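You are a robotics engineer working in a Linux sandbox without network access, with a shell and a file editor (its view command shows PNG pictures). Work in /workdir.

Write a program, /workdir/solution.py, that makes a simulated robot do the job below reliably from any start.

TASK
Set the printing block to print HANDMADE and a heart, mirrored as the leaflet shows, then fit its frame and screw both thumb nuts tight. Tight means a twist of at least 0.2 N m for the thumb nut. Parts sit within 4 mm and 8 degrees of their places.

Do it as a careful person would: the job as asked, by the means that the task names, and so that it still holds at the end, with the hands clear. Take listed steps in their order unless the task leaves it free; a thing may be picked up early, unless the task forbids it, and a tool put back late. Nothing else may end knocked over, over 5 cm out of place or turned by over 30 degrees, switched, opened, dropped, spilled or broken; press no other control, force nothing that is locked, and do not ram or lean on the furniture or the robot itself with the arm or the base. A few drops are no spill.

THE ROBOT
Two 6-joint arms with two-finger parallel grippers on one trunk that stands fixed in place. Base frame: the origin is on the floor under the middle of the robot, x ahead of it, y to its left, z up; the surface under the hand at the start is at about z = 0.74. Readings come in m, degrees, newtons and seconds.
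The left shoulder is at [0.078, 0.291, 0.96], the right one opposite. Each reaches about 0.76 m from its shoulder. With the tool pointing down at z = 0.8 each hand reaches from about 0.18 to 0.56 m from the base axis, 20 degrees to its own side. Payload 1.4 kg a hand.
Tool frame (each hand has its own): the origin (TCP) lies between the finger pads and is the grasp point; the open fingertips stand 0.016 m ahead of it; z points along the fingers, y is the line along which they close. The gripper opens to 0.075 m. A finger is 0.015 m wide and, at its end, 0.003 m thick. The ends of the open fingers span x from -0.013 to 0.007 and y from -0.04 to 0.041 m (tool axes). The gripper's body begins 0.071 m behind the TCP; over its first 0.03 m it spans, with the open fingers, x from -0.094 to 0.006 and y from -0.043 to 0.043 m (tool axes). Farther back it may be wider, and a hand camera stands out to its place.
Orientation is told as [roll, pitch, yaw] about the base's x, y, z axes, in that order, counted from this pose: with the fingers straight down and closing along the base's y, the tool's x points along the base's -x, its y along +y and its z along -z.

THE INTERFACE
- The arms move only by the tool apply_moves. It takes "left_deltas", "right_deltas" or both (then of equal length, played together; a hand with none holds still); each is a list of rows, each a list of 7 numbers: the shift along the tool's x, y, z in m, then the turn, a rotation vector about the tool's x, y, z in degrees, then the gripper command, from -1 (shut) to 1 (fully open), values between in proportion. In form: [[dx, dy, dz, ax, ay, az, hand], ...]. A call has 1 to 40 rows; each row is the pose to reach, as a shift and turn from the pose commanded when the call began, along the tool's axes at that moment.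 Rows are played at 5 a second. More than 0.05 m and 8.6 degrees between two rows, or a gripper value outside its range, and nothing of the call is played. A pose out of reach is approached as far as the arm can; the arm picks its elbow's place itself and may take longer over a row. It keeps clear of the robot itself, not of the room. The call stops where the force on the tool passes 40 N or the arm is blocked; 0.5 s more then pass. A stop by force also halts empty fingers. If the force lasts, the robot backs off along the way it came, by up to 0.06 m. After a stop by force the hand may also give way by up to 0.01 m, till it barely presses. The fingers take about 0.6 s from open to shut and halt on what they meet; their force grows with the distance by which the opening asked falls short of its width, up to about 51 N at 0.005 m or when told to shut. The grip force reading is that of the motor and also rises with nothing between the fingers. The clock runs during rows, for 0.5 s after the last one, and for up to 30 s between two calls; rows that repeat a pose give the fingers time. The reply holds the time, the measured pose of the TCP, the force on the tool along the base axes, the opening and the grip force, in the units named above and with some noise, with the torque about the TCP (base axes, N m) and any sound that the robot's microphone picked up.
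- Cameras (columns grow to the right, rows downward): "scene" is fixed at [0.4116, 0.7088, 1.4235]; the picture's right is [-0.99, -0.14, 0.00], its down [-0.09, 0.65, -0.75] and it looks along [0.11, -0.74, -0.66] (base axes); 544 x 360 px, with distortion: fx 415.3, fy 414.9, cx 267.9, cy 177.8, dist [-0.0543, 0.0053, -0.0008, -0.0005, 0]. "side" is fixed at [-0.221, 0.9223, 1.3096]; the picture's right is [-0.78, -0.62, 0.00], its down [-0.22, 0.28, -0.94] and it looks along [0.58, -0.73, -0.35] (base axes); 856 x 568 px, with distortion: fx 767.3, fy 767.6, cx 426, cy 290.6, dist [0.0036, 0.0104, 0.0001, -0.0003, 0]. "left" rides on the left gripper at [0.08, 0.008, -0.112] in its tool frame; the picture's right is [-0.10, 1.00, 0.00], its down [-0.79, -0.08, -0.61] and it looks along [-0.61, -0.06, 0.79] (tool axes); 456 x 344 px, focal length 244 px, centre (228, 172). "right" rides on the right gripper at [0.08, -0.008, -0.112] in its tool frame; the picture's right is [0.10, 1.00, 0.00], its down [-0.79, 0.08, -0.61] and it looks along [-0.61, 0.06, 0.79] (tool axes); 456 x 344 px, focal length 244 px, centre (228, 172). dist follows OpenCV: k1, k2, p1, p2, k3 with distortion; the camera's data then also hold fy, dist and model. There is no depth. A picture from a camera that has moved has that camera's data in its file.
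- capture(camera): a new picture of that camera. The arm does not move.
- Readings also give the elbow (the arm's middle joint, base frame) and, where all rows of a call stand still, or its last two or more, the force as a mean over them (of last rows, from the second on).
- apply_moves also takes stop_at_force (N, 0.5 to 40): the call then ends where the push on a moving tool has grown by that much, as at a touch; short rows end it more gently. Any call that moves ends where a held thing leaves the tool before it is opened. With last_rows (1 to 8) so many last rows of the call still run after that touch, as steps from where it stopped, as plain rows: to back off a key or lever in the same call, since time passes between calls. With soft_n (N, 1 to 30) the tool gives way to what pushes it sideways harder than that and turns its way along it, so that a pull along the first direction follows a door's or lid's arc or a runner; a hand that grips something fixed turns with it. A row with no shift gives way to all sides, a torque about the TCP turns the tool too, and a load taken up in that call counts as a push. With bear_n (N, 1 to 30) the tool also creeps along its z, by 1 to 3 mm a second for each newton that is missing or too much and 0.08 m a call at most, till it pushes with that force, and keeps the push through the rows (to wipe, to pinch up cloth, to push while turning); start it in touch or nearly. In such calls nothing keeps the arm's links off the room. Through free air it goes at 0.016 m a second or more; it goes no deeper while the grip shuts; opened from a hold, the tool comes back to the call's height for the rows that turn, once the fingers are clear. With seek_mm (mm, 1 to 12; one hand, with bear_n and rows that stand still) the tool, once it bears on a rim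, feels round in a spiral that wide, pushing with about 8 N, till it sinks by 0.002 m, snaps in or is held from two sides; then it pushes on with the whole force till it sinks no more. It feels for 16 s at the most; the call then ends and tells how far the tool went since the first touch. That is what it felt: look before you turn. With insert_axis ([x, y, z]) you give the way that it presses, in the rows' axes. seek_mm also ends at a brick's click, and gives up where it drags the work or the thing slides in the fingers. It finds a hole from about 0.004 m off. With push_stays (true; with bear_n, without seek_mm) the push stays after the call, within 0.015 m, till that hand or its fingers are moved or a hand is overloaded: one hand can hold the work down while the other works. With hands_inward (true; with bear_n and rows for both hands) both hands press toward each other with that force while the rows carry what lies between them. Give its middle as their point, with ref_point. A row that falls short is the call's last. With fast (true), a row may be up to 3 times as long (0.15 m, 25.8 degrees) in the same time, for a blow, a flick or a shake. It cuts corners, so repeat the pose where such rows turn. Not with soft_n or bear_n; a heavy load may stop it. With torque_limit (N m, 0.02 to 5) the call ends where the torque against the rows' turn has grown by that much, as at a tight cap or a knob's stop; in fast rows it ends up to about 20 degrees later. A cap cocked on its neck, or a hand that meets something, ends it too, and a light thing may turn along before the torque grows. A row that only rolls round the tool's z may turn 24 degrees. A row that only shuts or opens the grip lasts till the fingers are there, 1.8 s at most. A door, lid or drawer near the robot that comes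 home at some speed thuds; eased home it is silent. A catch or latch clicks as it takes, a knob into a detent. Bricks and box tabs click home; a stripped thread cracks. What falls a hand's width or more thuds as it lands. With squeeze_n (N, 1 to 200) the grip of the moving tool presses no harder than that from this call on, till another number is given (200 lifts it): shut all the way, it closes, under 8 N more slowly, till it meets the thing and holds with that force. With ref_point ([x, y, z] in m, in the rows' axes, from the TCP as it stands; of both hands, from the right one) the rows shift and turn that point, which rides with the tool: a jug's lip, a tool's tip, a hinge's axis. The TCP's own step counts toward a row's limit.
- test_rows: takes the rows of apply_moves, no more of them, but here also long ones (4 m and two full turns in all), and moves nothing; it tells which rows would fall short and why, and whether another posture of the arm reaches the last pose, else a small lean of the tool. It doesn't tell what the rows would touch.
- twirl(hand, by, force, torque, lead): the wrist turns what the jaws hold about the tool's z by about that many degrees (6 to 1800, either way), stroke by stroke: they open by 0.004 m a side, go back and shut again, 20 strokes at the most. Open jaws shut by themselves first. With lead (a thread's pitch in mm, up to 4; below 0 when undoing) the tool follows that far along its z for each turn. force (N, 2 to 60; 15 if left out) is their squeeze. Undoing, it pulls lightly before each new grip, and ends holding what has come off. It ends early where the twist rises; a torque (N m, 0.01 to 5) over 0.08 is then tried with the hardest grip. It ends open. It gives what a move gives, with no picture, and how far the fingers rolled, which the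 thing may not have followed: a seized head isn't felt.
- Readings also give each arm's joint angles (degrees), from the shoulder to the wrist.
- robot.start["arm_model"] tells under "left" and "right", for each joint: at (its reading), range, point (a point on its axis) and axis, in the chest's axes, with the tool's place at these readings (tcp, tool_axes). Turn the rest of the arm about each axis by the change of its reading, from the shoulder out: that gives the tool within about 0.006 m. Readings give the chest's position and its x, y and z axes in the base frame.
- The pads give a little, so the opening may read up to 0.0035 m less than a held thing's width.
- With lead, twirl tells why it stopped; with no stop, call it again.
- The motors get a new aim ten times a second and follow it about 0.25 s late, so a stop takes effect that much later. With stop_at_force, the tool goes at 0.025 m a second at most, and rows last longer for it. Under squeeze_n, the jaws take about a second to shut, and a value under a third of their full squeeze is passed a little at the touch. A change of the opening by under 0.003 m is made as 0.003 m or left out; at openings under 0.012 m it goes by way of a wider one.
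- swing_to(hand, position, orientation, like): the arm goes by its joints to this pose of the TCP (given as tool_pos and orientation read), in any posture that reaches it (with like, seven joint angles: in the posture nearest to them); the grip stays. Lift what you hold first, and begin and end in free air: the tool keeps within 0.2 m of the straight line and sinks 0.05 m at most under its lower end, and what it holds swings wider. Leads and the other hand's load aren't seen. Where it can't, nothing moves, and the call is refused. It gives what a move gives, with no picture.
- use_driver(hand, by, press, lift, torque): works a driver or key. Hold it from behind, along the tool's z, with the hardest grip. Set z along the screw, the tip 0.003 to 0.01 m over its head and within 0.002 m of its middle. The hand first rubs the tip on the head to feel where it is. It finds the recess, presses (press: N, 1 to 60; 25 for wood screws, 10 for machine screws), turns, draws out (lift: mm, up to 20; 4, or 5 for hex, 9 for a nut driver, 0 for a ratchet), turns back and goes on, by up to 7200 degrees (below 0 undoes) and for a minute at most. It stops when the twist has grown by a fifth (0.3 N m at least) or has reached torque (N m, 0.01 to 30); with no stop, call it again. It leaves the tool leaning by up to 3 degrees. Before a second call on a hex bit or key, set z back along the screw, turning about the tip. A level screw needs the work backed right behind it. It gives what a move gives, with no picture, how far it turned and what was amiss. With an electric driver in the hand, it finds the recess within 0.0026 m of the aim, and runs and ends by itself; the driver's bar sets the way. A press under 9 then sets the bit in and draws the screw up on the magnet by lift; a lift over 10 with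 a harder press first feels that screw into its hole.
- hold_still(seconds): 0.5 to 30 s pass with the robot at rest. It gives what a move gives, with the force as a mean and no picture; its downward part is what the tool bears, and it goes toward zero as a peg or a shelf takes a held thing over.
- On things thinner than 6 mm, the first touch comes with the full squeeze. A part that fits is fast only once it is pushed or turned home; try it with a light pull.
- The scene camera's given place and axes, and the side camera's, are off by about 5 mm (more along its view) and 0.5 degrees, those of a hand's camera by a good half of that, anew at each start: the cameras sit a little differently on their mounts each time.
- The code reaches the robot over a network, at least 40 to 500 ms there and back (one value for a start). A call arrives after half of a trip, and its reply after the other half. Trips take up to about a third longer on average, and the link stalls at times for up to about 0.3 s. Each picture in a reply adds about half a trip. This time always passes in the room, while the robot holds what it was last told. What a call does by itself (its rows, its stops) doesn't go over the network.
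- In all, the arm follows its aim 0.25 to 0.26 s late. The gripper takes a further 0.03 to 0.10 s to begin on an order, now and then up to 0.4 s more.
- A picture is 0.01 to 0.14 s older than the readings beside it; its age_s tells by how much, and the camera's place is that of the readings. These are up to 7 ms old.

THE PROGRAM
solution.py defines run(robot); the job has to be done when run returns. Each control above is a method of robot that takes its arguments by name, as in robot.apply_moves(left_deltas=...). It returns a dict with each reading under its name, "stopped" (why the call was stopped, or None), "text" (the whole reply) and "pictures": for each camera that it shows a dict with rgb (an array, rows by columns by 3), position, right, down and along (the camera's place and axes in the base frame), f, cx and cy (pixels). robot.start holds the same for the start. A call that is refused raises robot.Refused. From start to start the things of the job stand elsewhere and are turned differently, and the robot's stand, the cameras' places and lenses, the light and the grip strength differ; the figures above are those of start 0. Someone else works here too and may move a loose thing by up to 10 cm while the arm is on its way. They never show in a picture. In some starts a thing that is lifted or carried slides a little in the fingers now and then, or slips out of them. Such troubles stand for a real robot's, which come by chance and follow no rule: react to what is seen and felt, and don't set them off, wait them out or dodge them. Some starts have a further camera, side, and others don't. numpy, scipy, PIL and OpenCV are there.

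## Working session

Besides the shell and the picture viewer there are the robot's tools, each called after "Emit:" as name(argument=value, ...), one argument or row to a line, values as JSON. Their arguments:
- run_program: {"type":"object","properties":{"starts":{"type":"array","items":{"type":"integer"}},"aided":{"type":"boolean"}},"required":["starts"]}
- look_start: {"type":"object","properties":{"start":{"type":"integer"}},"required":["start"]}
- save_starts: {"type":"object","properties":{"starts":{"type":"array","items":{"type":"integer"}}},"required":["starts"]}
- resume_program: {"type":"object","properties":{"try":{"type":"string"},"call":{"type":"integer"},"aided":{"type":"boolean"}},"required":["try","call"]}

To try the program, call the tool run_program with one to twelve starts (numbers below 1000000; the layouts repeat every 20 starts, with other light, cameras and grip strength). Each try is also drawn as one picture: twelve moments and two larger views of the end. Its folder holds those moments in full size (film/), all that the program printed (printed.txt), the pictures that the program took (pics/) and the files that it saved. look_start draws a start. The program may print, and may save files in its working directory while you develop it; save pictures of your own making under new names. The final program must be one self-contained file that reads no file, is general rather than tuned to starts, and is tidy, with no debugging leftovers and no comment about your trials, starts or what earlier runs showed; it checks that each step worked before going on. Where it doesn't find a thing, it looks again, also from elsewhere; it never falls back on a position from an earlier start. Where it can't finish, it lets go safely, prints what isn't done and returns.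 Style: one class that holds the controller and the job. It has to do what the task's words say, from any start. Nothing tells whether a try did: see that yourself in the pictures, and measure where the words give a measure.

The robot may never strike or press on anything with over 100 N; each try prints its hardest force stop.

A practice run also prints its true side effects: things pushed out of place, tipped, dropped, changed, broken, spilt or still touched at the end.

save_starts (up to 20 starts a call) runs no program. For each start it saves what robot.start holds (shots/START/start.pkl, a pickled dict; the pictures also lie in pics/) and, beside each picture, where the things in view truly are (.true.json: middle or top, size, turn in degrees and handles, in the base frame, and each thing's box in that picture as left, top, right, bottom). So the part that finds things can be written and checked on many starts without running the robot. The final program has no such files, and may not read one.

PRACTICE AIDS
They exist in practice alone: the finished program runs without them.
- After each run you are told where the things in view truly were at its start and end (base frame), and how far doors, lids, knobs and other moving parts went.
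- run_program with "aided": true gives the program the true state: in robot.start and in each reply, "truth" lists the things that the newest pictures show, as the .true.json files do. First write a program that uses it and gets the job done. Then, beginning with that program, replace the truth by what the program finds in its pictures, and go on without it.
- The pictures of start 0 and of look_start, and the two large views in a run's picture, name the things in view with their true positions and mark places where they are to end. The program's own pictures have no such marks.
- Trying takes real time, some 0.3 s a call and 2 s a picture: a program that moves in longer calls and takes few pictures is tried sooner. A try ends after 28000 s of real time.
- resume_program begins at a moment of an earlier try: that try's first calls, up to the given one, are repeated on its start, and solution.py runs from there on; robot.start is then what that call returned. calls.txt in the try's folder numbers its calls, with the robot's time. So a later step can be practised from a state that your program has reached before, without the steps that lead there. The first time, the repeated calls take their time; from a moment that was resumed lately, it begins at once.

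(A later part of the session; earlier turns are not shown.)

Emit:
run_program(
  starts=[40,41,42,43,44,45,46,47,48,49,57,53],
  aided=true,
)

```text
start 40: the program ran to its end; ended at 1655 s after 785 calls; force stops 0; side effects: none; picture: runs/031_start40/film.png
truly, at the start (base frame, m): type holder middle [0.478, 0.076, 0.768], turned -89.0 degrees; letter h block middle [0.561, -0.107, 0.766], turned -83.0 degrees; letter a block middle [0.484, 0.322, 0.766], turned -87.0 degrees; letter n block middle [0.555, 0.263, 0.766], turned -92.0 degrees; letter d block middle [0.415, 0.26, 0.766], turned -85.0 degrees; letter m block middle [0.491, -0.108, 0.766], turned -93.0 degrees; letter a block middle [0.492, -0.168, 0.766], turned -86.0 degrees; letter d block middle [0.562, -0.167, 0.766], turned 88.0 degrees; letter e block middle [0.421, -0.11, 0.766], turned 94.0 degrees; heart block middle [0.485, 0.262, 0.766], turned 91.0 degrees; locking frame middle [0.613, 0.079, 0.763], turned -89.0 degrees; thumb nut middle [0.404, 0.119, 0.754], turned -89.0 degrees; thumb nut middle [0.406, 0.031, 0.754], turned -89.0 degrees; letter t block middle [0.414, 0.32, 0.766], turned -95.0 degrees; letter l block middle [0.554, 0.323, 0.766], turned -84.0 degrees; printing project board middle [0.523, 0.077, 0.751], turned -89.0 degrees
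truly, at the end (base frame, m): type holder middle [0.478, 0.076, 0.768], turned -89.0 degrees; letter h block middle [0.479, 0.012, 0.778], turned -89.0 degrees; letter a block middle [0.479, 0.028, 0.778], turned -89.0 degrees; letter n block middle [0.479, 0.043, 0.778], turned -89.0 degrees; letter d block middle [0.478, 0.059, 0.778], turned -89.0 degrees; letter m block middle [0.478, 0.075, 0.778], turned -89.0 degrees; letter a block middle [0.478, 0.091, 0.778], turned -89.0 degrees; letter d block middle [0.478, 0.107, 0.778], turned -89.0 degrees; letter e block middle [0.477, 0.122, 0.778], turned -89.0 degrees; heart block middle [0.477, 0.138, 0.778], turned -89.0 degrees; locking frame middle [0.478, 0.076, 0.775], turned -89.0 degrees; thumb nut middle [0.404, 0.119, 0.754], turned -89.0 degrees; thumb nut middle [0.406, 0.031, 0.754], turned -89.0 degrees; letter t block middle [0.414, 0.32, 0.766], turned -95.0 degrees; letter k block middle [0.422, -0.17, 0.766], turned -89.0 degrees; letter l block middle [0.554, 0.323, 0.766], turned -84.0 degrees
An attempt to press the frame down failed: the frame does not lie flat on the holder.
An attempt to fit the frame failed: the frame is not found.
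An attempt to fit the frame failed: the frame is not found.
An attempt to find the holder failed: the holder is not found.
An attempt to find the holder failed: the holder is not found.
An attempt to find the holder failed: the holder is not found.
An attempt to find the holder failed: the holder is not found.
An attempt to find the holder failed: the holder is not found.
An attempt to find the holder failed: the holder is not found.
An attempt to find the holder failed: the holder is not found.
An attempt to find the holder failed: the holder is not found.
An attempt to find the holder failed: the holder is not found.
An attempt to find the holder failed: the holder is not found.
An attempt to find the holder failed: the holder is not found.
An attempt to find the holder failed: the holder is not found.
Not done: find the holder; fit the frame; press the frame down; set the left nut on its stud; set the right nut on its stud; screw the left nut tight; screw the right nut tight; check the finished block.
calls 785 pics 319 cpu 151

start 41: the program ran to its end; ended at 1529 s after 748 calls; force stops 0; side effects: none; picture: runs/031_start41/film.png
truly, at the start (base frame, m): type holder middle [0.492, 0.023, 0.768], turned -90.0 degrees; letter h block middle [0.572, -0.161, 0.766], turned -84.0 degrees; letter a block middle [0.501, 0.268, 0.766], turned -88.0 degrees; letter n block middle [0.571, 0.209, 0.766], turned -93.0 degrees; letter d block middle [0.431, 0.208, 0.766], turned -86.0 degrees; letter m block middle [0.502, -0.162, 0.766], turned -94.0 degrees; letter a block middle [0.502, -0.222, 0.766], turned -87.0 degrees; letter d block middle [0.572, -0.221, 0.766], turned 87.0 degrees; letter e block middle [0.432, -0.162, 0.766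], turned 93.0 degrees; heart block middle [0.501, 0.208, 0.766], turned 90.0 degrees; locking frame middle [0.627, 0.024, 0.763], turned -90.0 degrees; thumb nut middle [0.418, 0.067, 0.754], turned -90.0 degrees; thumb nut middle [0.419, -0.021, 0.754], turned -90.0 degrees; letter k block middle [0.432, -0.222, 0.766], turned -90.0 degrees; letter t block middle [0.431, 0.268, 0.766], turned -96.0 degrees; letter l block middle [0.571, 0.269, 0.766], turned -85.0 degrees
truly, at the end (base frame, m): type holder middle [0.491, 0.023, 0.768], turned -90.0 degrees; letter h block middle [0.492, -0.041, 0.778], turned -90.0 degrees; letter a block middle [0.492, -0.026, 0.778], turned -90.0 degrees; letter n block middle [0.492, -0.01, 0.778], turned -90.0 degrees; letter d block middle [0.492, 0.006, 0.778], turned -90.0 degrees; letter m block middle [0.492, 0.022, 0.778], turned -90.0 degrees; letter a block middle [0.492, 0.038, 0.778], turned -90.0 degrees; letter d block middle [0.492, 0.053, 0.778], turned -90.0 degrees; letter e block middle [0.492, 0.069, 0.778], turned -90.0 degrees; heart block middle [0.492, 0.086, 0.778], turned -90.0 degrees; locking frame middle [0.492, 0.023, 0.775], turned -90.0 degrees; thumb nut middle [0.418, 0.067, 0.754], turned -90.0 degrees; thumb nut middle [0.419, -0.021, 0.754], turned -90.0 degrees; letter t block middle [0.431, 0.268, 0.766], turned -96.0 degrees; letter k block middle [0.432, -0.222, 0.766], turned -90.0 degrees; letter l block middle [0.571, 0.269, 0.766], turned -85.0 degrees
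An attempt to press the frame down failed: the frame does not lie flat on the holder.
An attempt to fit the frame failed: the frame is not found.
An attempt to find the holder failed: the holder is not found.
An attempt to find the holder failed: the holder is not found.
An attempt to find the holder failed: the holder is not found.
An attempt to find the holder failed: the holder is not found.
An attempt to find the holder failed: the holder is not found.
An attempt to find the holder failed: the holder is not found.
An attempt to find the holder failed: the holder is not found.
An attempt to find the holder failed: the holder is not found.
An attempt to find the holder failed: the holder is not found.
An attempt to find the holder failed: the holder is not found.
An attempt to find the holder failed: the holder is not found.
An attempt to find the holder failed: the holder is not found.
Not done: find the holder; fit the frame; press the frame down; set the left nut on its stud; set the right nut on its stud; screw the left nut tight; screw the right nut tight; check the finished block.
calls 748 pics 312 cpu 179

start 42: the program ran to its end; ended at 1446 s after 558 calls; force stops 0; side effects: none; picture: runs/031_start42/film.png
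truly, at the start (base frame, m): type holder middle [0.479, 0.082, 0.768], turned -91.0 degrees; letter h block middle [0.556, -0.105, 0.766], turned -85.0 degrees; letter a block middle [0.493, 0.326, 0.766], turned -89.0 degrees; letter n block middle [0.562, 0.265, 0.766], turned -94.0 degrees; letter d block middle [0.422, 0.268, 0.766], turned -87.0 degrees; letter m block middle [0.486, -0.104, 0.766], turned -95.0 degrees; letter a block middle [0.485, -0.164, 0.766], turned -88.0 degrees; letter d block middle [0.555, -0.165, 0.766], turned 86.0 degrees; letter e block middle [0.416, -0.102, 0.766], turned 92.0 degrees; heart block middle [0.492, 0.266, 0.766], turned 89.0 degrees; locking frame middle [0.614, 0.079, 0.763], turned -91.0 degrees; thumb nut middle [0.407, 0.127, 0.754], turned -91.0 degrees; thumb nut middle [0.406, 0.039, 0.754], turned -91.0 degrees; letter t block middle [0.423, 0.328, 0.766], turned -97.0 degrees; printing project board middle [0.524, 0.081, 0.751], turned -91.0 degrees; letter l block middle [0.563, 0.325, 0.766], turned -86.0 degrees
truly, at the end (base frame, m): type holder middle [0.479, 0.081, 0.768], turned -91.0 degrees; letter h block middle [0.478, 0.017, 0.778], turned -91.0 degrees; letter a block middle [0.478, 0.033, 0.778], turned -91.0 degrees; letter n block middle [0.479, 0.048, 0.778], turned -91.0 degrees; letter d block middle [0.479, 0.064, 0.778], turned -91.0 degrees; letter m block middle [0.479, 0.08, 0.778], turned -91.0 degrees; letter a block middle [0.479, 0.096, 0.778], turned -91.0 degrees; letter d block middle [0.48, 0.112, 0.778], turned -91.0 degrees; letter e block middle [0.48, 0.127, 0.778], turned -91.0 degrees; heart block middle [0.48, 0.143, 0.778], turned -91.0 degrees; locking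 frame middle [0.48, 0.081, 0.775], turned -91.0 degrees; thumb nut middle [0.407, 0.127, 0.754], turned -91.0 degrees; thumb nut middle [0.406, 0.039, 0.754], turned -91.0 degrees; letter t block middle [0.423, 0.327, 0.766], turned -97.0 degrees; letter k block middle [0.415, -0.162, 0.766], turned -91.0 degrees; letter l block middle [0.563, 0.325, 0.766], turned -86.0 degrees
An attempt to press the frame down failed: the frame does not lie flat on the holder.
An attempt to find the holder failed: the holder is not found.
An attempt to find the holder failed: the holder is not found.
An attempt to find the holder failed: the holder is not found.
An attempt to find the holder failed: the holder is not found.
An attempt to find the holder failed: the holder is not found.
An attempt to find the holder failed: the holder is not found.
An attempt to find the holder failed: the holder is not found.
An attempt to find the holder failed: the holder is not found.
An attempt to find the holder failed: the holder is not found.
An attempt to find the holder failed: the holder is not found.
An attempt to find the holder failed: the holder is not found.
An attempt to find the holder failed: the holder is not found.
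Not done: find the holder; press the frame down; set the left nut on its stud; set the right nut on its stud; screw the left nut tight; screw the right nut tight; check the finished block.
calls 558 pics 214 cpu 97

start 43: the program ran to its end; ended at 1086 s after 490 calls; force stops 0; side effects: none; picture: runs/031_start43/film.png
truly, at the start (base frame, m): type holder middle [0.474, 0.006, 0.768], turned -88.0 degrees; letter h block middle [0.559, -0.176, 0.766], turned -82.0 degrees; letter a block middle [0.476, 0.252, 0.766], turned -86.0 degrees; letter n block middle [0.548, 0.194, 0.766], turned -91.0 degrees; letter d block middle [0.408, 0.19, 0.766], turned -84.0 degrees; letter m block middle [0.489, -0.178, 0.766], turned -92.0 degrees; letter a block middle [0.491, -0.238, 0.766], turned -85.0 degrees; letter d block middle [0.561, -0.236, 0.766], turned 89.0 degrees; letter e block middle [0.419, -0.18, 0.766], turned 95.0 degrees; heart block middle [0.478, 0.192, 0.766], turned 92.0 degrees; locking frame middle [0.608, 0.01, 0.763], turned -88.0 degrees; thumb nut middle [0.399, 0.048, 0.754], turned -88.0 degrees; thumb nut middle [0.402, -0.04, 0.754], turned -88.0 degrees; letter t block middle [0.407, 0.25, 0.766], turned -94.0 degrees; letter l block middle [0.546, 0.254, 0.766], turned -83.0 degrees; letter k block middle [0.421, -0.24, 0.766], turned -88.0 degrees
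truly, at the end (base frame, m): type holder middle [0.472, 0.006, 0.768], turned -89.0 degrees; letter h block middle [0.474, -0.057, 0.778], turned -88.0 degrees; letter a block middle [0.474, -0.042, 0.778], turned -88.0 degrees; letter n block middle [0.473, -0.026, 0.778], turned -88.0 degrees; letter d block middle [0.473, -0.01, 0.778], turned -89.0 degrees; letter m block middle [0.473, 0.006, 0.778], turned -89.0 degrees; letter a block middle [0.472, 0.022, 0.778], turned -89.0 degrees; letter d block middle [0.472, 0.038, 0.778], turned -89.0 degrees; letter e block middle [0.471, 0.053, 0.778], turned -89.0 degrees; heart block middle [0.471, 0.069, 0.778], turned -89.0 degrees; locking frame middle [0.473, 0.006, 0.775], turned -89.0 degrees; thumb nut middle [0.399, 0.048, 0.754], turned -88.0 degrees; thumb nut middle [0.402, -0.04, 0.754], turned -88.0 degrees; letter t block middle [0.407, 0.25, 0.766], turned -94.0 degrees; letter k block middle [0.421, -0.24, 0.766], turned -88.0 degrees; letter l block middle [0.546, 0.254, 0.766], turned -83.0 degrees
An attempt to press the frame down failed: the frame does not lie flat on the holder.
An attempt to fit the frame failed: the frame is not found.
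An attempt to fit the frame failed: the frame is not found.
An attempt to fit the frame failed: the frame is not found.
An attempt to fit the frame failed: the frame is not found.
An attempt to fit the frame failed: the frame is not found.
An attempt to fit the frame failed: the frame is not found.
An attempt to fit the frame failed: the frame is not found.
An attempt to fit the frame failed: the frame is not found.
An attempt to fit the frame failed: the frame is not found.
An attempt to fit the frame failed: the frame is not found.
An attempt to fit the frame failed: the frame is not found.
Not done: fit the frame; press the frame down; set the left nut on its stud; set the right nut on its stud; screw the left nut tight; screw the right nut tight; check the finished block.
calls 490 pics 184 cpu 123

start 44: the program ran to its end; ended at 1196 s after 509 calls; force stops 0; side effects: none; picture: runs/031_start44/film.png
truly, at the start (base frame, m): type holder middle [0.478, 0.047, 0.768], turned -90.0 degrees; letter h block middle [0.56, -0.138, 0.766], turned -84.0 degrees; letter a block middle [0.487, 0.292, 0.766], turned -88.0 degrees; letter n block middle [0.557, 0.232, 0.766], turned -93.0 degrees; letter d block middle [0.417, 0.231, 0.766], turned -86.0 degrees; letter m block middle [0.49, -0.138, 0.766], turned -94.0 degrees; letter a block middle [0.49, -0.198, 0.766], turned -87.0 degrees; letter d block middle [0.56, -0.198, 0.766], turned 87.0 degrees; letter e block middle [0.42, -0.139, 0.766], turned 93.0 degrees; heart block middle [0.487, 0.232, 0.766], turned 90.0 degrees; locking frame middle [0.613, 0.048, 0.763], turned -90.0 degrees; thumb nut middle [0.405, 0.09, 0.754], turned -90.0 degrees; thumb nut middle [0.406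, 0.002, 0.754], turned -90.0 degrees; letter t block middle [0.417, 0.291, 0.766], turned -96.0 degrees; letter k block middle [0.42, -0.199, 0.766], turned -90.0 degrees; printing project board middle [0.523, 0.047, 0.751], turned -90.0 degrees
truly, at the end (base frame, m): type holder middle [0.478, 0.047, 0.768], turned -90.0 degrees; letter h block middle [0.479, -0.018, 0.778], turned -90.0 degrees; letter a block middle [0.479, -0.002, 0.778], turned -90.0 degrees; letter n block middle [0.479, 0.014, 0.778], turned -90.0 degrees; letter d block middle [0.479, 0.03, 0.778], turned -90.0 degrees; letter m block middle [0.479, 0.045, 0.778], turned -90.0 degrees; letter a block middle [0.478, 0.061, 0.778], turned -90.0 degrees; letter d block middle [0.478, 0.077, 0.778], turned -90.0 degrees; letter e block middle [0.479, 0.093, 0.778], turned -90.0 degrees; heart block middle [0.478, 0.109, 0.778], turned -89.0 degrees; locking frame middle [0.479, 0.047, 0.775], turned -90.0 degrees; thumb nut middle [0.405, 0.09, 0.754], turned -90.0 degrees; thumb nut middle [0.406, 0.002, 0.754], turned -90.0 degrees; letter t block middle [0.417, 0.291, 0.766], turned -96.0 degrees; letter k block middle [0.42, -0.199, 0.766], turned -90.0 degrees; letter l block middle [0.557, 0.292, 0.766], turned -85.0 degrees
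An attempt to press the frame down failed: the frame does not lie flat on the holder.
An attempt to fit the frame failed: the frame is not found.
An attempt to find the holder failed: the holder is not found.
An attempt to find the holder failed: the holder is not found.
An attempt to find the holder failed: the holder is not found.
An attempt to find the holder failed: the holder is not found.
An attempt to find the holder failed: the holder is not found.
An attempt to find the holder failed: the holder is not found.
An attempt to find the holder failed: the holder is not found.
An attempt to find the holder failed: the holder is not found.
An attempt to find the holder failed: the holder is not found.
An attempt to find the holder failed: the holder is not found.
An attempt to find the holder failed: the holder is not found.
An attempt to find the holder failed: the holder is not found.
Not done: find the holder; fit the frame; press the frame down; set the left nut on its stud; set the right nut on its stud; screw the left nut tight; screw the right nut tight; check the finished block.
calls 509 pics 198 cpu 178

start 45: the program ran to its end; ended at 344 s after 150 calls; force stops 0; side effects: none; picture: runs/031_start45/film.png
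truly, at the start (base frame, m): type holder middle [0.473, 0.053, 0.768], turned -87.0 degrees; letter h block middle [0.562, -0.128, 0.766], turned -81.0 degrees; letter a block middle [0.471, 0.299, 0.766], turned -85.0 degrees; letter n block middle [0.544, 0.242, 0.766], turned -90.0 degrees; letter d block middle [0.404, 0.235, 0.766], turned -83.0 degrees; letter m block middle [0.492, -0.131, 0.766], turned -91.0 degrees; letter a block middle [0.495, -0.191, 0.766], turned -84.0 degrees; letter d block middle [0.565, -0.187, 0.766], turned 90.0 degrees; letter e block middle [0.423, -0.134, 0.766], turned 96.0 degrees; heart block middle [0.474, 0.239, 0.766], turned 93.0 degrees; locking frame middle [0.608, 0.06, 0.763], turned -87.0 degrees; thumb nut middle [0.398, 0.094, 0.754], turned -87.0 degrees; thumb nut middle [0.403, 0.006, 0.754], turned -87.0 degrees; letter t block middle [0.402, 0.295, 0.766], turned -93.0 degrees; letter l block middle [0.541, 0.302, 0.766], turned -82.0 degrees; printing project board middle [0.518, 0.056, 0.751], turned -87.0 degrees
truly, at the end (base frame, m): type holder middle [0.475, 0.052, 0.768], turned -86.0 degrees; letter h block middle [0.479, -0.008, 0.778], turned -87.0 degrees; letter a block middle [0.478, 0.01, 0.778], turned -88.0 degrees; letter n block middle [0.544, 0.242, 0.766], turned -90.0 degrees; letter d block middle [0.407, 0.235, 0.766], turned -77.0 degrees; letter m block middle [0.492, -0.131, 0.766], turned -91.0 degrees; letter a block middle [0.495, -0.191, 0.766], turned -84.0 degrees; letter d block middle [0.565, -0.187, 0.766], turned 90.0 degrees; letter e block middle [0.423, -0.134, 0.766], turned 96.0 degrees; heart block middle [0.474, 0.239, 0.766], turned 93.0 degrees; locking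 frame middle [0.608, 0.06, 0.763], turned -87.0 degrees; thumb nut middle [0.398, 0.094, 0.754], turned -87.0 degrees; thumb nut middle [0.403, 0.006, 0.754], turned -87.0 degrees; letter t block middle [0.402, 0.295, 0.766], turned -93.0 degrees; letter k block middle [0.425, -0.194, 0.766], turned -87.0 degrees; letter l block middle [0.541, 0.302, 0.766], turned -82.0 degrees
An attempt to set the H in place 1 failed: the block is not seen where it should be.
An attempt to set the H in place 1 failed: the fingers did not close on the block.
An attempt to set the H in place 1 failed: the fingers did not close on the block.
An attempt to set the N in place 3 failed: the block can't be gripped where it seems to lie.
An attempt to set the N in place 3 failed: the block can't be gripped where it seems to lie.
An attempt to set the N in place 3 failed: the block can't be gripped where it seems to lie.
An attempt to set the N in place 3 failed: the block can't be gripped where it seems to lie.
An attempt to set the N in place 3 failed: the block can't be gripped where it seems to lie.
An attempt to set the N in place 3 failed: the block can't be gripped where it seems to lie.
An attempt to set the N in place 3 failed: the block can't be gripped where it seems to lie.
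An attempt to set the N in place 3 failed: the block can't be gripped where it seems to lie.
An attempt to set the N in place 3 failed: the block can't be gripped where it seems to lie.
An attempt to set the N in place 3 failed: the block can't be gripped where it seems to lie.
An attempt to set the N in place 3 failed: the block can't be gripped where it seems to lie.
An attempt to set the N in place 3 failed: the block can't be gripped where it seems to lie.
Not done: set the N in place 3; set the D in place 4; set the M in place 5; set the A in place 6; set the D in place 7; set the E in place 8; set the heart in place 9; check the row; fit the frame; press the frame down; set the left nut on its stud; set the right nut on its stud; screw the left nut tight; screw the right nut tight; check the finished block.
calls 150 pics 54 cpu 48

start 46: the program ran to its end; ended at 1330 s after 538 calls; force stops 0; side effects: none; picture: runs/031_start46/film.png
truly, at the start (base frame, m): type holder middle [0.478, 0.054, 0.768], turned -91.0 degrees; letter h block middle [0.556, -0.132, 0.766], turned -85.0 degrees; letter a block middle [0.491, 0.299, 0.766], turned -89.0 degrees; letter n block middle [0.56, 0.238, 0.766], turned -94.0 degrees; letter d block middle [0.42, 0.24, 0.766], turned -87.0 degrees; letter m block middle [0.486, -0.131, 0.766], turned -95.0 degrees; letter a block middle [0.485, -0.191, 0.766], turned -88.0 degrees; letter d block middle [0.555, -0.192, 0.766], turned 86.0 degrees; letter e block middle [0.416, -0.13, 0.766], turned 92.0 degrees; heart block middle [0.49, 0.239, 0.766], turned 89.0 degrees; locking frame middle [0.613, 0.052, 0.763], turned -91.0 degrees; thumb nut middle [0.406, 0.099, 0.754], turned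 -91.0 degrees; thumb nut middle [0.405, 0.011, 0.754], turned -91.0 degrees; letter t block middle [0.421, 0.3, 0.766], turned -97.0 degrees; letter l block middle [0.561, 0.298, 0.766], turned -86.0 degrees; printing project board middle [0.523, 0.053, 0.751], turned -91.0 degrees
truly, at the end (base frame, m): type holder middle [0.478, 0.054, 0.768], turned -91.0 degrees; letter h block middle [0.478, -0.011, 0.778], turned -91.0 degrees; letter a block middle [0.478, 0.005, 0.778], turned -91.0 degrees; letter n block middle [0.478, 0.021, 0.778], turned -91.0 degrees; letter d block middle [0.478, 0.037, 0.778], turned -91.0 degrees; letter m block middle [0.478, 0.053, 0.778], turned -91.0 degrees; letter a block middle [0.479, 0.068, 0.778], turned -91.0 degrees; letter d block middle [0.479, 0.084, 0.778], turned -91.0 degrees; letter e block middle [0.479, 0.1, 0.778], turned -91.0 degrees; heart block middle [0.479, 0.116, 0.778], turned -91.0 degrees; locking frame middle [0.479, 0.054, 0.775], turned -91.0 degrees; thumb nut middle [0.406, 0.099, 0.754], turned -91.0 degrees; thumb nut middle [0.405, 0.011, 0.754], turned -91.0 degrees; letter t block middle [0.421, 0.3, 0.766], turned -97.0 degrees; letter k block middle [0.416, -0.19, 0.766], turned -91.0 degrees; letter l block middle [0.561, 0.298, 0.766], turned -86.0 degrees
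An attempt to press the frame down failed: the frame does not lie flat on the holder.
An attempt to fit the frame failed: the frame is not seen where it should be.
An attempt to find the holder failed: the holder is not found.
An attempt to find the holder failed: the holder is not found.
An attempt to find the holder failed: the holder is not found.
An attempt to find the holder failed: the holder is not found.
An attempt to find the holder failed: the holder is not found.
An attempt to find the holder failed: the holder is not found.
An attempt to find the holder failed: the holder is not found.
An attempt to find the holder failed: the holder is not found.
An attempt to find the holder failed: the holder is not found.
An attempt to find the holder failed: the holder is not found.
An attempt to find the holder failed: the holder is not found.
An attempt to find the holder failed: the holder is not found.
Not done: find the holder; fit the frame; press the frame down; set the left nut on its stud; set the right nut on its stud; screw the left nut tight; screw the right nut tight; check the finished block.
calls 538 pics 200 cpu 167

start 47: the program ran to its end; ended at 1831 s after 751 calls; force stops 0; side effects: none; picture: runs/031_start47/film.png
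truly, at the start (base frame, m): type holder middle [0.477, 0.082, 0.768], turned -91.0 degrees; letter h block middle [0.555, -0.104, 0.766], turned -85.0 degrees; letter a block middle [0.49, 0.326, 0.766], turned -89.0 degrees; letter n block middle [0.559, 0.266, 0.766], turned -94.0 degrees; letter d block middle [0.419, 0.267, 0.766], turned -87.0 degrees; letter m block middle [0.485, -0.104, 0.766], turned -95.0 degrees; letter a block middle [0.485, -0.164, 0.766], turned -88.0 degrees; letter d block middle [0.555, -0.164, 0.766], turned 86.0 degrees; letter e block middle [0.415, -0.103, 0.766], turned 92.0 degrees; heart block middle [0.489, 0.266, 0.766], turned 89.0 degrees; locking frame middle [0.612, 0.08, 0.763], turned -91.0 degrees; thumb nut middle [0.405, 0.126, 0.754], turned -91.0 degrees; thumb nut middle [0.404, 0.038, 0.754], turned -91.0 degrees; letter t block middle [0.42, 0.327, 0.766], turned -97.0 degrees; letter k block middle [0.415, -0.163, 0.766], turned -91.0 degrees; letter l block middle [0.56, 0.326, 0.766], turned -86.0 degrees
truly, at the end (base frame, m): type holder middle [0.477, 0.081, 0.768], turned -91.0 degrees; letter h block middle [0.476, 0.017, 0.778], turned -91.0 degrees; letter a block middle [0.476, 0.033, 0.778], turned -91.0 degrees; letter n block middle [0.477, 0.048, 0.778], turned -91.0 degrees; letter d block middle [0.477, 0.064, 0.778], turned -91.0 degrees; letter m block middle [0.477, 0.08, 0.778], turned -91.0 degrees; letter a block middle [0.477, 0.096, 0.778], turned -91.0 degrees; letter d block middle [0.478, 0.112, 0.778], turned -91.0 degrees; letter e block middle [0.478, 0.128, 0.778], turned -91.0 degrees; heart block middle [0.478, 0.143, 0.778], turned -91.0 degrees; locking frame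 middle [0.478, 0.081, 0.775], turned -91.0 degrees; thumb nut middle [0.405, 0.126, 0.754], turned -91.0 degrees; thumb nut middle [0.404, 0.038, 0.754], turned -91.0 degrees; letter t block middle [0.42, 0.327, 0.766], turned -97.0 degrees; letter k block middle [0.415, -0.163, 0.766], turned -91.0 degrees; letter l block middle [0.56, 0.326, 0.766], turned -86.0 degrees
An attempt to press the frame down failed: the frame does not lie flat on the holder.
An attempt to fit the frame failed: the frame is not found.
An attempt to fit the frame failed: the frame is not found.
An attempt to find the holder failed: the holder is not found.
An attempt to find the holder failed: the holder is not found.
An attempt to find the holder failed: the holder is not found.
An attempt to find the holder failed: the holder is not found.
An attempt to find the holder failed: the holder is not found.
An attempt to find the holder failed: the holder is not found.
An attempt to find the holder failed: the holder is not found.
An attempt to find the holder failed: the holder is not found.
An attempt to find the holder failed: the holder is not found.
An attempt to find the holder failed: the holder is not found.
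An attempt to find the holder failed: the holder is not found.
An attempt to find the holder failed: the holder is not found.
Not done: find the holder; fit the frame; press the frame down; set the left nut on its stud; set the right nut on its stud; screw the left nut tight; screw the right nut tight; check the finished block.
calls 751 pics 290 cpu 136

start 48: the program ran to its end; ended at 1418 s after 585 calls; force stops 0; side effects: none; picture: runs/031_start48/film.png
truly, at the start (base frame, m): type holder middle [0.488, 0.079, 0.768], turned -88.0 degrees; letter h block middle [0.575, -0.103, 0.766], turned -82.0 degrees; letter a block middle [0.488, 0.324, 0.766], turned -86.0 degrees; letter n block middle [0.56, 0.267, 0.766], turned -91.0 degrees; letter d block middle [0.42, 0.261, 0.766], turned -84.0 degrees; letter m block middle [0.505, -0.106, 0.766], turned -92.0 degrees; letter a block middle [0.508, -0.166, 0.766], turned -85.0 degrees; letter d block middle [0.578, -0.163, 0.766], turned 89.0 degrees; letter e block middle [0.436, -0.109, 0.766], turned 95.0 degrees; heart block middle [0.49, 0.264, 0.766], turned 92.0 degrees; locking frame middle [0.623, 0.084, 0.763], turned -88.0 degrees; thumb nut middle [0.413, 0.119, 0.754], turned -88.0 degrees; thumb nut middle [0.417, 0.032, 0.754], turned -88.0 degrees; letter t block middle [0.418, 0.321, 0.766], turned -94.0 degrees; letter k block middle [0.438, -0.169, 0.766], turned -88.0 degrees; printing project board middle [0.533, 0.08, 0.751], turned -88.0 degrees
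truly, at the end (base frame, m): type holder middle [0.488, 0.078, 0.768], turned -88.0 degrees; letter h block middle [0.49, 0.014, 0.778], turned -88.0 degrees; letter a block middle [0.49, 0.03, 0.778], turned -88.0 degrees; letter n block middle [0.489, 0.045, 0.778], turned -88.0 degrees; letter d block middle [0.489, 0.061, 0.778], turned -88.0 degrees; letter m block middle [0.488, 0.077, 0.778], turned -88.0 degrees; letter a block middle [0.487, 0.093, 0.778], turned -88.0 degrees; letter d block middle [0.487, 0.109, 0.778], turned -88.0 degrees; letter e block middle [0.486, 0.125, 0.778], turned -88.0 degrees; heart block middle [0.486, 0.14, 0.778], turned -88.0 degrees; locking frame middle [0.489, 0.078, 0.775], turned -88.0 degrees; thumb nut middle [0.413, 0.119, 0.754], turned -88.0 degrees; thumb nut middle [0.417, 0.032, 0.754], turned -88.0 degrees; letter t block middle [0.418, 0.321, 0.766], turned -94.0 degrees; letter k block middle [0.438, -0.169, 0.766], turned -88.0 degrees; letter l block middle [0.558, 0.327, 0.766], turned -83.0 degrees
An attempt to press the frame down failed: the frame does not lie flat on the holder.
An attempt to find the holder failed: the holder is not found.
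An attempt to find the holder failed: the holder is not found.
An attempt to find the holder failed: the holder is not found.
An attempt to find the holder failed: the holder is not found.
An attempt to find the holder failed: the holder is not found.
An attempt to find the holder failed: the holder is not found.
An attempt to find the holder failed: the holder is not found.
An attempt to find the holder failed: the holder is not found.
An attempt to find the holder failed: the holder is not found.
An attempt to find the holder failed: the holder is not found.
An attempt to find the holder failed: the holder is not found.
An attempt to find the holder failed: the holder is not found.
Not done: find the holder; press the frame down; set the left nut on its stud; set the right nut on its stud; screw the left nut tight; screw the right nut tight; check the finished block.
calls 585 pics 217 cpu 94

start 49: the program ran to its end; ended at 1482 s after 613 calls; force stops 0; side effects: none; picture: runs/031_start49/film.png
truly, at the start (base frame, m): type holder middle [0.467, 0.084, 0.768], turned -90.0 degrees; letter h block middle [0.548, -0.101, 0.766], turned -84.0 degrees; letter a block middle [0.477, 0.329, 0.766], turned -88.0 degrees; letter n block middle [0.547, 0.269, 0.766], turned -93.0 degrees; letter d block middle [0.407, 0.269, 0.766], turned -86.0 degrees; letter m block middle [0.478, -0.101, 0.766], turned -94.0 degrees; letter a block middle [0.478, -0.161, 0.766], turned -87.0 degrees; letter d block middle [0.548, -0.161, 0.766], turned 87.0 degrees; letter e block middle [0.408, -0.101, 0.766], turned 93.0 degrees; heart block middle [0.477, 0.269, 0.766], turned 90.0 degrees; locking frame middle [0.602, 0.084, 0.763], turned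 -90.0 degrees; thumb nut middle [0.394, 0.128, 0.754], turned -90.0 degrees; thumb nut middle [0.394, 0.04, 0.754], turned -90.0 degrees; letter t block middle [0.407, 0.329, 0.766], turned -96.0 degrees; letter l block middle [0.547, 0.329, 0.766], turned -85.0 degrees; printing project board middle [0.512, 0.084, 0.751], turned -90.0 degrees
truly, at the end (base frame, m): type holder middle [0.467, 0.084, 0.768], turned -90.0 degrees; letter h block middle [0.468, 0.019, 0.778], turned -90.0 degrees; letter a block middle [0.468, 0.035, 0.778], turned -90.0 degrees; letter n block middle [0.468, 0.051, 0.778], turned -90.0 degrees; letter d block middle [0.467, 0.067, 0.778], turned -90.0 degrees; letter m block middle [0.468, 0.083, 0.778], turned -90.0 degrees; letter a block middle [0.467, 0.098, 0.778], turned -90.0 degrees; letter d block middle [0.467, 0.114, 0.778], turned -90.0 degrees; letter e block middle [0.467, 0.13, 0.778], turned -90.0 degrees; heart block middle [0.467, 0.146, 0.778], turned -90.0 degrees; locking frame middle [0.468, 0.084, 0.775], turned -90.0 degrees; thumb nut middle [0.394, 0.128, 0.754], turned -90.0 degrees; thumb nut middle [0.394, 0.04, 0.754], turned -90.0 degrees; letter t block middle [0.407, 0.329, 0.766], turned -96.0 degrees; letter k block middle [0.408, -0.161, 0.766], turned -90.0 degrees; letter l block middle [0.547, 0.329, 0.766], turned -85.0 degrees
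An attempt to press the frame down failed: the frame does not lie flat on the holder.
An attempt to fit the frame failed: the frame is not found.
An attempt to find the holder failed: the holder is not found.
An attempt to find the holder failed: the holder is not found.
An attempt to find the holder failed: the holder is not found.
An attempt to find the holder failed: the holder is not found.
An attempt to find the holder failed: the holder is not found.
An attempt to find the holder failed: the holder is not found.
An attempt to find the holder failed: the holder is not found.
An attempt to find the holder failed: the holder is not found.
An attempt to find the holder failed: the holder is not found.
An attempt to find the holder failed: the holder is not found.
An attempt to find the holder failed: the holder is not found.
An attempt to find the holder failed: the holder is not found.
Not done: find the holder; fit the frame; press the frame down; set the left nut on its stud; set the right nut on its stud; screw the left nut tight; screw the right nut tight; check the finished block.
calls 613 pics 232 cpu 129

start 57: the program ran to its end; ended at 1884 s after 616 calls; force stops 0; side effects: none; picture: runs/031_start57/film.png
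truly, at the start (base frame, m): type holder middle [0.469, 0.061, 0.768], turned -87.0 degrees; letter h block middle [0.558, -0.119, 0.766], turned -81.0 degrees; letter a block middle [0.467, 0.307, 0.766], turned -85.0 degrees; letter n block middle [0.54, 0.25, 0.766], turned -90.0 degrees; letter d block middle [0.4, 0.243, 0.766], turned -83.0 degrees; letter m block middle [0.489, -0.123, 0.766], turned -91.0 degrees; letter a block middle [0.492, -0.183, 0.766], turned -84.0 degrees; letter d block middle [0.561, -0.179, 0.766], turned 90.0 degrees; letter e block middle [0.419, -0.126, 0.766], turned 96.0 degrees; heart block middle [0.47, 0.247, 0.766], turned 93.0 degrees; locking frame middle [0.604, 0.068, 0.763], turned -87.0 degrees; thumb nut middle [0.394, 0.102, 0.754], turned -87.0 degrees; thumb nut middle [0.399, 0.014, 0.754], turned -87.0 degrees; letter t block middle [0.397, 0.303, 0.766], turned -93.0 degrees; letter k block middle [0.422, -0.186, 0.766], turned -87.0 degrees; printing project board middle [0.514, 0.064, 0.751], turned -87.0 degrees
truly, at the end (base frame, m): type holder middle [0.469, 0.061, 0.768], turned -87.0 degrees; letter h block middle [0.472, -0.003, 0.778], turned -87.0 degrees; letter a block middle [0.471, 0.013, 0.778], turned -87.0 degrees; letter n block middle [0.471, 0.028, 0.778], turned -87.0 degrees; letter d block middle [0.47, 0.044, 0.778], turned -87.0 degrees; letter m block middle [0.469, 0.06, 0.778], turned -87.0 degrees; letter a block middle [0.468, 0.076, 0.778], turned -87.0 degrees; letter d block middle [0.467, 0.092, 0.778], turned -87.0 degrees; letter e block middle [0.467, 0.107, 0.778], turned -87.0 degrees; heart block middle [0.466, 0.123, 0.778], turned -87.0 degrees; locking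 frame middle [0.469, 0.061, 0.775], turned -87.0 degrees; thumb nut middle [0.394, 0.102, 0.754], turned -87.0 degrees; thumb nut middle [0.399, 0.014, 0.754], turned -87.0 degrees; letter t block middle [0.397, 0.303, 0.766], turned -93.0 degrees; letter k block middle [0.422, -0.186, 0.766], turned -87.0 degrees; letter l block middle [0.537, 0.31, 0.766], turned -82.0 degrees
An attempt to press the frame down failed: the frame does not lie flat on the holder.
An attempt to fit the frame failed: the frame is not seen where it should be.
An attempt to find the holder failed: the holder is not found.
An attempt to find the holder failed: the holder is not found.
An attempt to find the holder failed: the holder is not found.
An attempt to find the holder failed: the holder is not found.
An attempt to find the holder failed: the holder is not found.
An attempt to find the holder failed: the holder is not found.
An attempt to find the holder failed: the holder is not found.
An attempt to find the holder failed: the holder is not found.
An attempt to find the holder failed: the holder is not found.
An attempt to find the holder failed: the holder is not found.
An attempt to find the holder failed: the holder is not found.
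An attempt to find the holder failed: the holder is not found.
Not done: find the holder; fit the frame; press the frame down; set the left nut on its stud; set the right nut on its stud; screw the left nut tight; screw the right nut tight; check the finished block.
calls 616 pics 245 cpu 238

start 53: the program ran to its end; ended at 1084 s after 479 calls; force stops 0; side effects: none; picture: runs/031_start53/film.png
truly, at the start (base frame, m): type holder middle [0.467, 0.038, 0.768], turned -92.0 degrees; letter h block middle [0.542, -0.15, 0.766], turned -86.0 degrees; letter a block middle [0.484, 0.282, 0.766], turned -90.0 degrees; letter n block middle [0.552, 0.22, 0.766], turned -95.0 degrees; letter d block middle [0.413, 0.224, 0.766], turned -88.0 degrees; letter m block middle [0.472, -0.148, 0.766], turned -96.0 degrees; letter a block middle [0.47, -0.208, 0.766], turned -89.0 degrees; letter d block middle [0.54, -0.21, 0.766], turned 85.0 degrees; letter e block middle [0.402, -0.146, 0.766], turned 91.0 degrees; heart block middle [0.483, 0.222, 0.766], turned 88.0 degrees; locking frame middle [0.602, 0.034, 0.763], turned -92.0 degrees; thumb nut middle [0.395, 0.084, 0.754], turned -92.0 degrees; thumb nut middle [0.393, -0.004, 0.754], turned -92.0 degrees; letter t block middle [0.414, 0.284, 0.766], turned -98.0 degrees; printing project board middle [0.512, 0.036, 0.751], turned -92.0 degrees; letter k block middle [0.4, -0.206, 0.766], turned -92.0 degrees
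truly, at the end (base frame, m): type holder middle [0.467, 0.038, 0.768], turned -92.0 degrees; letter h block middle [0.465, -0.027, 0.778], turned -92.0 degrees; letter a block middle [0.465, -0.011, 0.778], turned -92.0 degrees; letter n block middle [0.465, 0.005, 0.778], turned -92.0 degrees; letter d block middle [0.466, 0.021, 0.778], turned -92.0 degrees; letter m block middle [0.466, 0.036, 0.778], turned -92.0 degrees; letter a block middle [0.467, 0.052, 0.778], turned -92.0 degrees; letter d block middle [0.467, 0.068, 0.778], turned -92.0 degrees; letter e block middle [0.468, 0.084, 0.778], turned -92.0 degrees; heart block middle [0.468, 0.1, 0.778], turned -92.0 degrees; locking frame middle [0.467, 0.037, 0.775], turned -92.0 degrees; thumb nut middle [0.395, 0.084, 0.754], turned -92.0 degrees; thumb nut middle [0.393, -0.004, 0.754], turned -92.0 degrees; letter t block middle [0.414, 0.284, 0.766], turned -98.0 degrees; letter k block middle [0.4, -0.206, 0.766], turned -92.0 degrees; letter l block middle [0.554, 0.28, 0.766], turned -87.0 degrees
An attempt to set the M in place 5 failed: the fingers would catch the next block.
An attempt to press the frame down failed: the frame does not lie flat on the holder.
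An attempt to fit the frame failed: the frame is not found.
An attempt to fit the frame failed: the frame is not found.
An attempt to fit the frame failed: the frame is not found.
An attempt to fit the frame failed: the frame is not found.
An attempt to fit the frame failed: the frame is not found.
An attempt to fit the frame failed: the frame is not found.
An attempt to fit the frame failed: the frame is not found.
An attempt to fit the frame failed: the frame is not found.
An attempt to fit the frame failed: the frame is not found.
An attempt to fit the frame failed: the frame is not found.
An attempt to fit the frame failed: the frame is not found.
Not done: fit the frame; press the frame down; set the left nut on its stud; set the right nut on its stud; screw the left nut tight; screw the right nut tight; check the finished block.
calls 479 pics 185 cpu 140
```

```bash
cd /workdir; for s in 40 41 42 43 44 46 47 48 49 53 57; do echo "$s $(grep PRESS runs/031_start$s/trace.txt | head -4 | cut -d' ' -f3,4 | tr '\n' ' ') W$(grep -c WATCH runs/031_start$s/trace.txt)"; done; awk '/STEP press/{f=1} f' runs/031_start40/trace.txt | head -16 | cut -c1-190
```

```text
40 left -4.3 right -3.2 left -4.2 right -3.4  W5
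41 left -3.7 right -3.9 left -3.8 right -3.8  W8
42 left -4.0 right -4.8 left -3.9 right -4.5  W5
43 left -3.7 right -4.3 left -4.3 right -5.1  W6
44 left -4.1 right -4.3 left -4.2 right -4.2  W5
46 left -3.7 right -3.0 left -3.4 right -3.6  W6
47 left -3.7 right -3.8 left -3.7 right -3.8  W5
48 left -4.0 right -4.0 left -3.6 right -3.7  W5
49 left -3.3 right -3.2 left -3.8 right -4.0  W8
53 left -4.4 right -2.2 left -4.3 right -2.6  W8
57 left -4.1 right -4.1 left -4.2 right -4.5  W7
235 STEP press the frame down t535 wall 676
236   move r 23 t540 miss [ 0.3 -0.3 -1.1  0.2 -0.2  0. ] open 75.0 F [ 4. -1.  0.] Tz -0.08  
237   move l 21 t545 miss [ 0.7 -0.8  1.2 -0.2 -0.2  0.2] open 0.0 F [0. 1. 3.] Tz -0.04  
238 look 68 l True 215 0.82 inn [-0.5  0.2  0.2 -0.1 -0.1 -0.1] 0.1s  
239   move l 10 t548 miss [-2.8  0.3  4.8  0.2  0.4  0.4] open 0.0 F [-1.  0. 16.] Tz -0.04  
240   move l 6 t550 miss [-0.2  0.6 -0.2  0.1 -0.   0.6] open 0.0 F [ 1.  0. -3.] Tz -0.01  
240 PRESS left -4.3 ('true', array([ 0., -0., 27.]), 0, -89.0)
241   move l 20 t555 miss [ 1.4  0.2  0.1  0.   0.1 -0.3] open 0.0 F [ 3.  1. -0.] Tz 0.05  
242   move r 28 t561 miss [ 0.2 -0.3 -0.1  0.1 -0.1 -0.2] open 0.0 F [-7. -4.  1.] Tz 0.03  
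243 look 69 r True 234 0.79 inn [-1.   1.2 -0.  -0.1  0.1  0.1] 0.1s  [('frame', None, 80, 0.5, False)]
244   move r 10 t564 miss [-1.6 -1.9  5.8 -0.3  0.3 -0.4] open 0.0 F [ 1.  0. 14.] Tz -0.01  
245   move r 6 t566 miss [ 0.1  0.9  0.4  0.2  0.2 -0.1] open 0.0 F [ 4.  2. -3.] Tz -0.07  
245 PRESS right -3.2 ('true', array([ 0., -0., 27.]), 0, -89.0)
246   move r 28 t572 miss [ 1.4 -0.2  0.4  0.2 -0.3  0.4] open 0.0 F [ 5. -1.  0.] Tz -0.07  
247   move l 21 t577 miss [ 1.3 -2.5  1.2 -0.6 -0.3 -0.2] open 0.0 F [-0.  0.  3.] Tz -0.01  
248 look 70 l True 222 0.81 inn [ 0.3  0.5 -0.1  0.1 -0.   0.1] 0.3s  
```

```bash
cd /workdir && sed -n 17,75p runs/031_start45/trace.txt | cut -c1-220
```

```text
14 STEP set the H in place 1 t28 wall 29
14 PLAN block H right psi 10 slant 25 tilt 0 cost 0.10 [ -55. -141.    0.    0.   -0.   90.] 0.3s
15   move r 6 t31 miss [-0.8  0.1  0.4  0.   0.2 -0.2] open 29.2 F [ 1. -1.  2.] Tz -0.05  
16 look 7 r True 206 0.96 inn [ 1.  -1.   0.2 -0.1 -0.1 -0. ] 0.4s  
17   move r 6 t33 miss [-0.3 -0.4  0.4  0.2 -0.1 -0.1] open 29.2 F [-1. -0.  3.] Tz -0.08  
18   move r 2 t35 miss [-0.4  0.2 -2.  -0.  -0.1  0.3] open 15.2 F [4. 1. 2.] Tz 0.0  
19   move r 6 t37 miss [ 0.   0.6 -0.8 -0.  -0.2  0.3] open 15.2 F [ 1.  0. -3.] Tz -0.06  
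20   move r 27 t43 miss [-1.4  0.2 -0.3 -0.1  0.3 -0. ] open 15.2 F [-3. -1.  2.] Tz -0.06  
21 look 8 r True 301 0.93 inn [ 0.4  0.2 -0.2 -0.1 -0.5 -0. ] 0.3s ('held', 16, 0.92, array([-0.4,  0.2, -0.8,  0.1,  0.8,  0. ])) 
22   move r 8 t46 miss [ 0.7  0.1  0.9 -0.   0.1 -0.1] open 15.2 F [-6. -1.  5.] Tz -0.04  
23   move r 2 t47 miss [ 0.7  0.5 -0.  -0.  -0.  -0. ] open 29.2 F [-3. -1.  2.] Tz -0.07  
24   move r 6 t49 miss [0.8 0.3 0.2 0.  0.  0.1] open 29.2 F [ 1.  1. -3.] Tz -0.05  
25 look 9 r True 305 0.94 inn [-0.1 -0.1 -0.1 -0.  -0.1 -0.1] 0.1s  
25 STEP set the H in place 1 t49 wall 55
25 PLAN block H left psi 3 slant 40 tilt 0 cost 0.00 None 0.1s
26   move r 27 t56 miss [-1.2  0.7  0.3  0.1 -0.1 -0.4] open 29.2 F [ 3. -1. -0.] Tz 0.01  
27   move l 34 t63 miss [ 0.7 -0.5  0.9 -0.3 -0.3  0.2] open 32.2 F [1. 1. 2.] Tz -0.03  
28 look 10 l True 304 0.84 inn [ 1.3  1.2 -9.7  0.9  0.3  0.1] 0.9s  
29   move l 5 t66 miss [ 0.1 -0.  -0.7  0.4  0.3  0. ] open 32.2 F [-0. -0.  3.] Tz 0.05  
30   move l 2 t68 miss [ 0.8 -1.6 -0.9  0.1  0.1 -0.2] open 17.2 F [-2.  2.  1.] Tz 0.02  
31   move l 6 t70 miss [-0.3 -0.1 -0.7 -0.2  0.2 -0.5] open 17.2 F [ 0.  0. -3.] Tz -0.01  
32   move l 28 t76 miss [-0.   1.3 -0.8 -0.1 -0.1  0.2] open 17.2 F [-6.  2.  1.] Tz 0.06  
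33 look 11 l True 203 0.41 inn [ 4.   4.8 -3.8  2.8 -2.3  0.8] 1.5s ('held', 13, 0.31, array([-1.7,  0. , -1.2, -0. ,  1.8,  0. ])) [('board', None, 32, 0.06, False), ('block', 'H', 13, 0.31, False), ('nut', None, 18, 0.
34   move l 5 t79 miss [-1.4  1.5 -0.4  0.2  0.5  0.3] open 17.2 F [ 0. -0.  3.] Tz 0.0  
35 look 12 l False 172 0.38 inn [0. 0. 0. 0. 0. 0.] 2.6s ('held', 12, 0.33, array([0., 0., 0., 0., 0., 0.])) [('board', None, 24, 0.09, False), ('holder', None, 56, 0.54, False), ('frame', None, 34, 0.16, False), ('block
36 look 13 l False 174 0.33 inn [0. 0. 0. 0. 0. 0.] 2.5s ('held', 14, 0.36, array([0., 0., 0., 0., 0., 0.])) [('board', None, 27, 0.0, False), ('holder', None, 56, 0.55, False), ('frame', None, 33, 0.25, False), ('block'
36 TROUBLE the block is not seen where it should be
36 STEP find the holder t79 wall 91
37   move l 6 t87 miss [ 1.3 -0.1  0.2 -0.2 -0.3 -0. ] open 17.2 F [ 1. -1. -3.] Tz -0.01  
38   move l 29 t94 miss [-1.4 -0.3  1.4  0.2  0.   0. ] open 17.2 F [-1. -0. -1.] Tz -0.05  
39   move r 30 t100 miss [ 3.4  1.8  0.2  0.2 -0.6 -0.2] open 74.6 F [-7. -6. -1.] Tz 0.05  
40 look 14 r True 293 0.83 inn [-0.7 -0.6 -1.3 -0.3 -0.1 -0.1] 0.5s  
41   move r 30 t108 miss [-0.7 -0.4  1.9  0.   0.2  0.3] open 74.6 F [ 4. -2.  1.] Tz -0.04  
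42   move l 26 t114 miss [-1.   0.7 -1.4  0.2  0.2  0.2] open 17.2 F [-1.  2.  2.] Tz -0.06  
43 look 15 l True 279 0.85 inn [-3.5  1.1 -5.7 -0.   0.8 -0. ] 1.1s ('held', 11, 0.51, array([ 3.1,  0.1, -1.3, -0.1,  9.8,  0.2])) [('block', 'H', 11, 0.51, False), ('block', 'A', 25, 0.57, False)]
44   move l 9 t118 miss [-0.4  0.7  0.   0.5  0.2 -0.1] open 17.2 F [-0.  0.  3.] Tz 0.01  
45   move l 2 t119 miss [ 0.   0.6  0.3  0.4 -0.1 -0. ] open 31.1 F [-0.  1.  4.] Tz 0.0  
46   move l 6 t121 miss [ 1.6 -0.6  3.  -0.3 -0.5 -0.3] open 31.1 F [ 0. -1. -4.] Tz 0.06  
47 look 16 l True 236 0.7 inn [ 0.1  0.  -1.4 -0.2 -0.1 -0.1] 0.7s  [('block', 'A', 24, 0.56, False), ('block', 'heart', 4, 0.5, False), ('block', 'D', 24, 0.22, False), ('nut', None, 12, 0.57, False)]
47 STEP set the H in place 1 t121 wall 134
47 PLAN block H left psi 1 slant 25 tilt 0 cost 0.00 None 0.1s
48   move l 20 t127 miss [-0.9 -1.  -0.7 -0.1  0.3 -0.4] open 31.1 F [-4. -0.  2.] Tz 0.05  
49 look 17 l True 347 0.86 inn [-0.2  0.2  1.6 -0.2  0.1 -0.1] 0.6s  [('block', 'D', 28, 0.43, False)]
50   move l 6 t129 miss [-0.3  0.8 -0.7  0.3  0.2  0.1] open 31.1 F [-1.  1.  2.] Tz 0.01  
51   move l 2 t131 miss [-0.3  1.5 -1.5  0.3  0.2  0.3] open 23.0 F [ 1. -1.  2.] Tz 0.02  
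51 TROUBLE the fingers did not close on the block
51 STEP set the H in place 1 t131 wall 143
52   move l 2 t132 miss [-0.2  1.2 -1.6  0.4  0.2  0.1] open 37.0 F [-4.  2.  2.] Tz 0.0  
53   move l 6 t134 miss [ 1.2  0.7  0.6  0.2 -0.6  0.1] open 37.0 F [ 1.  0. -4.] Tz 0.0  
53 PLAN block H left psi 1 slant 25 tilt 0 cost 0.00 None 0.1s
54   move l 4 t136 miss [ 0.5  0.7 -0.   0.3  0.   0.1] open 32.0 F [-0.  0.  2.] Tz 0.01  
55 look 18 l True 349 0.79 inn [-0.1 -0.4  0.3 -0.1  0.  -0.1] 0.7s  [('block', 'D', 28, 0.45, False)]
56   move l 6 t139 miss [-0.9 -0.3 -0.5  0.   0.3  0.1] open 32.0 F [0. 0. 2.] Tz -0.06  
57   move l 2 t140 miss [ 0.1  0.3 -0.9  0.  -0.1  0.5] open 23.0 F [-4.  2.  2.] Tz -0.06  
57 TROUBLE the fingers did not close on the block
57 STEP set the H in place 1 t140 wall 153
58   move l 2 t142 miss [ 0.8  0.2 -0.5 -0.1 -0.2  0.5] open 37.0 F [ 0.  1. -1.] Tz 0.02  
59   move l 6 t144 miss [ 0.8  0.8  0.7 -0.3 -0.5  0.5] open 37.0 F [-0.  0. -4.] Tz 0.02  
59 PLAN block H left psi 3 slant 40 tilt 0 cost 0.00 None 0.1s
```

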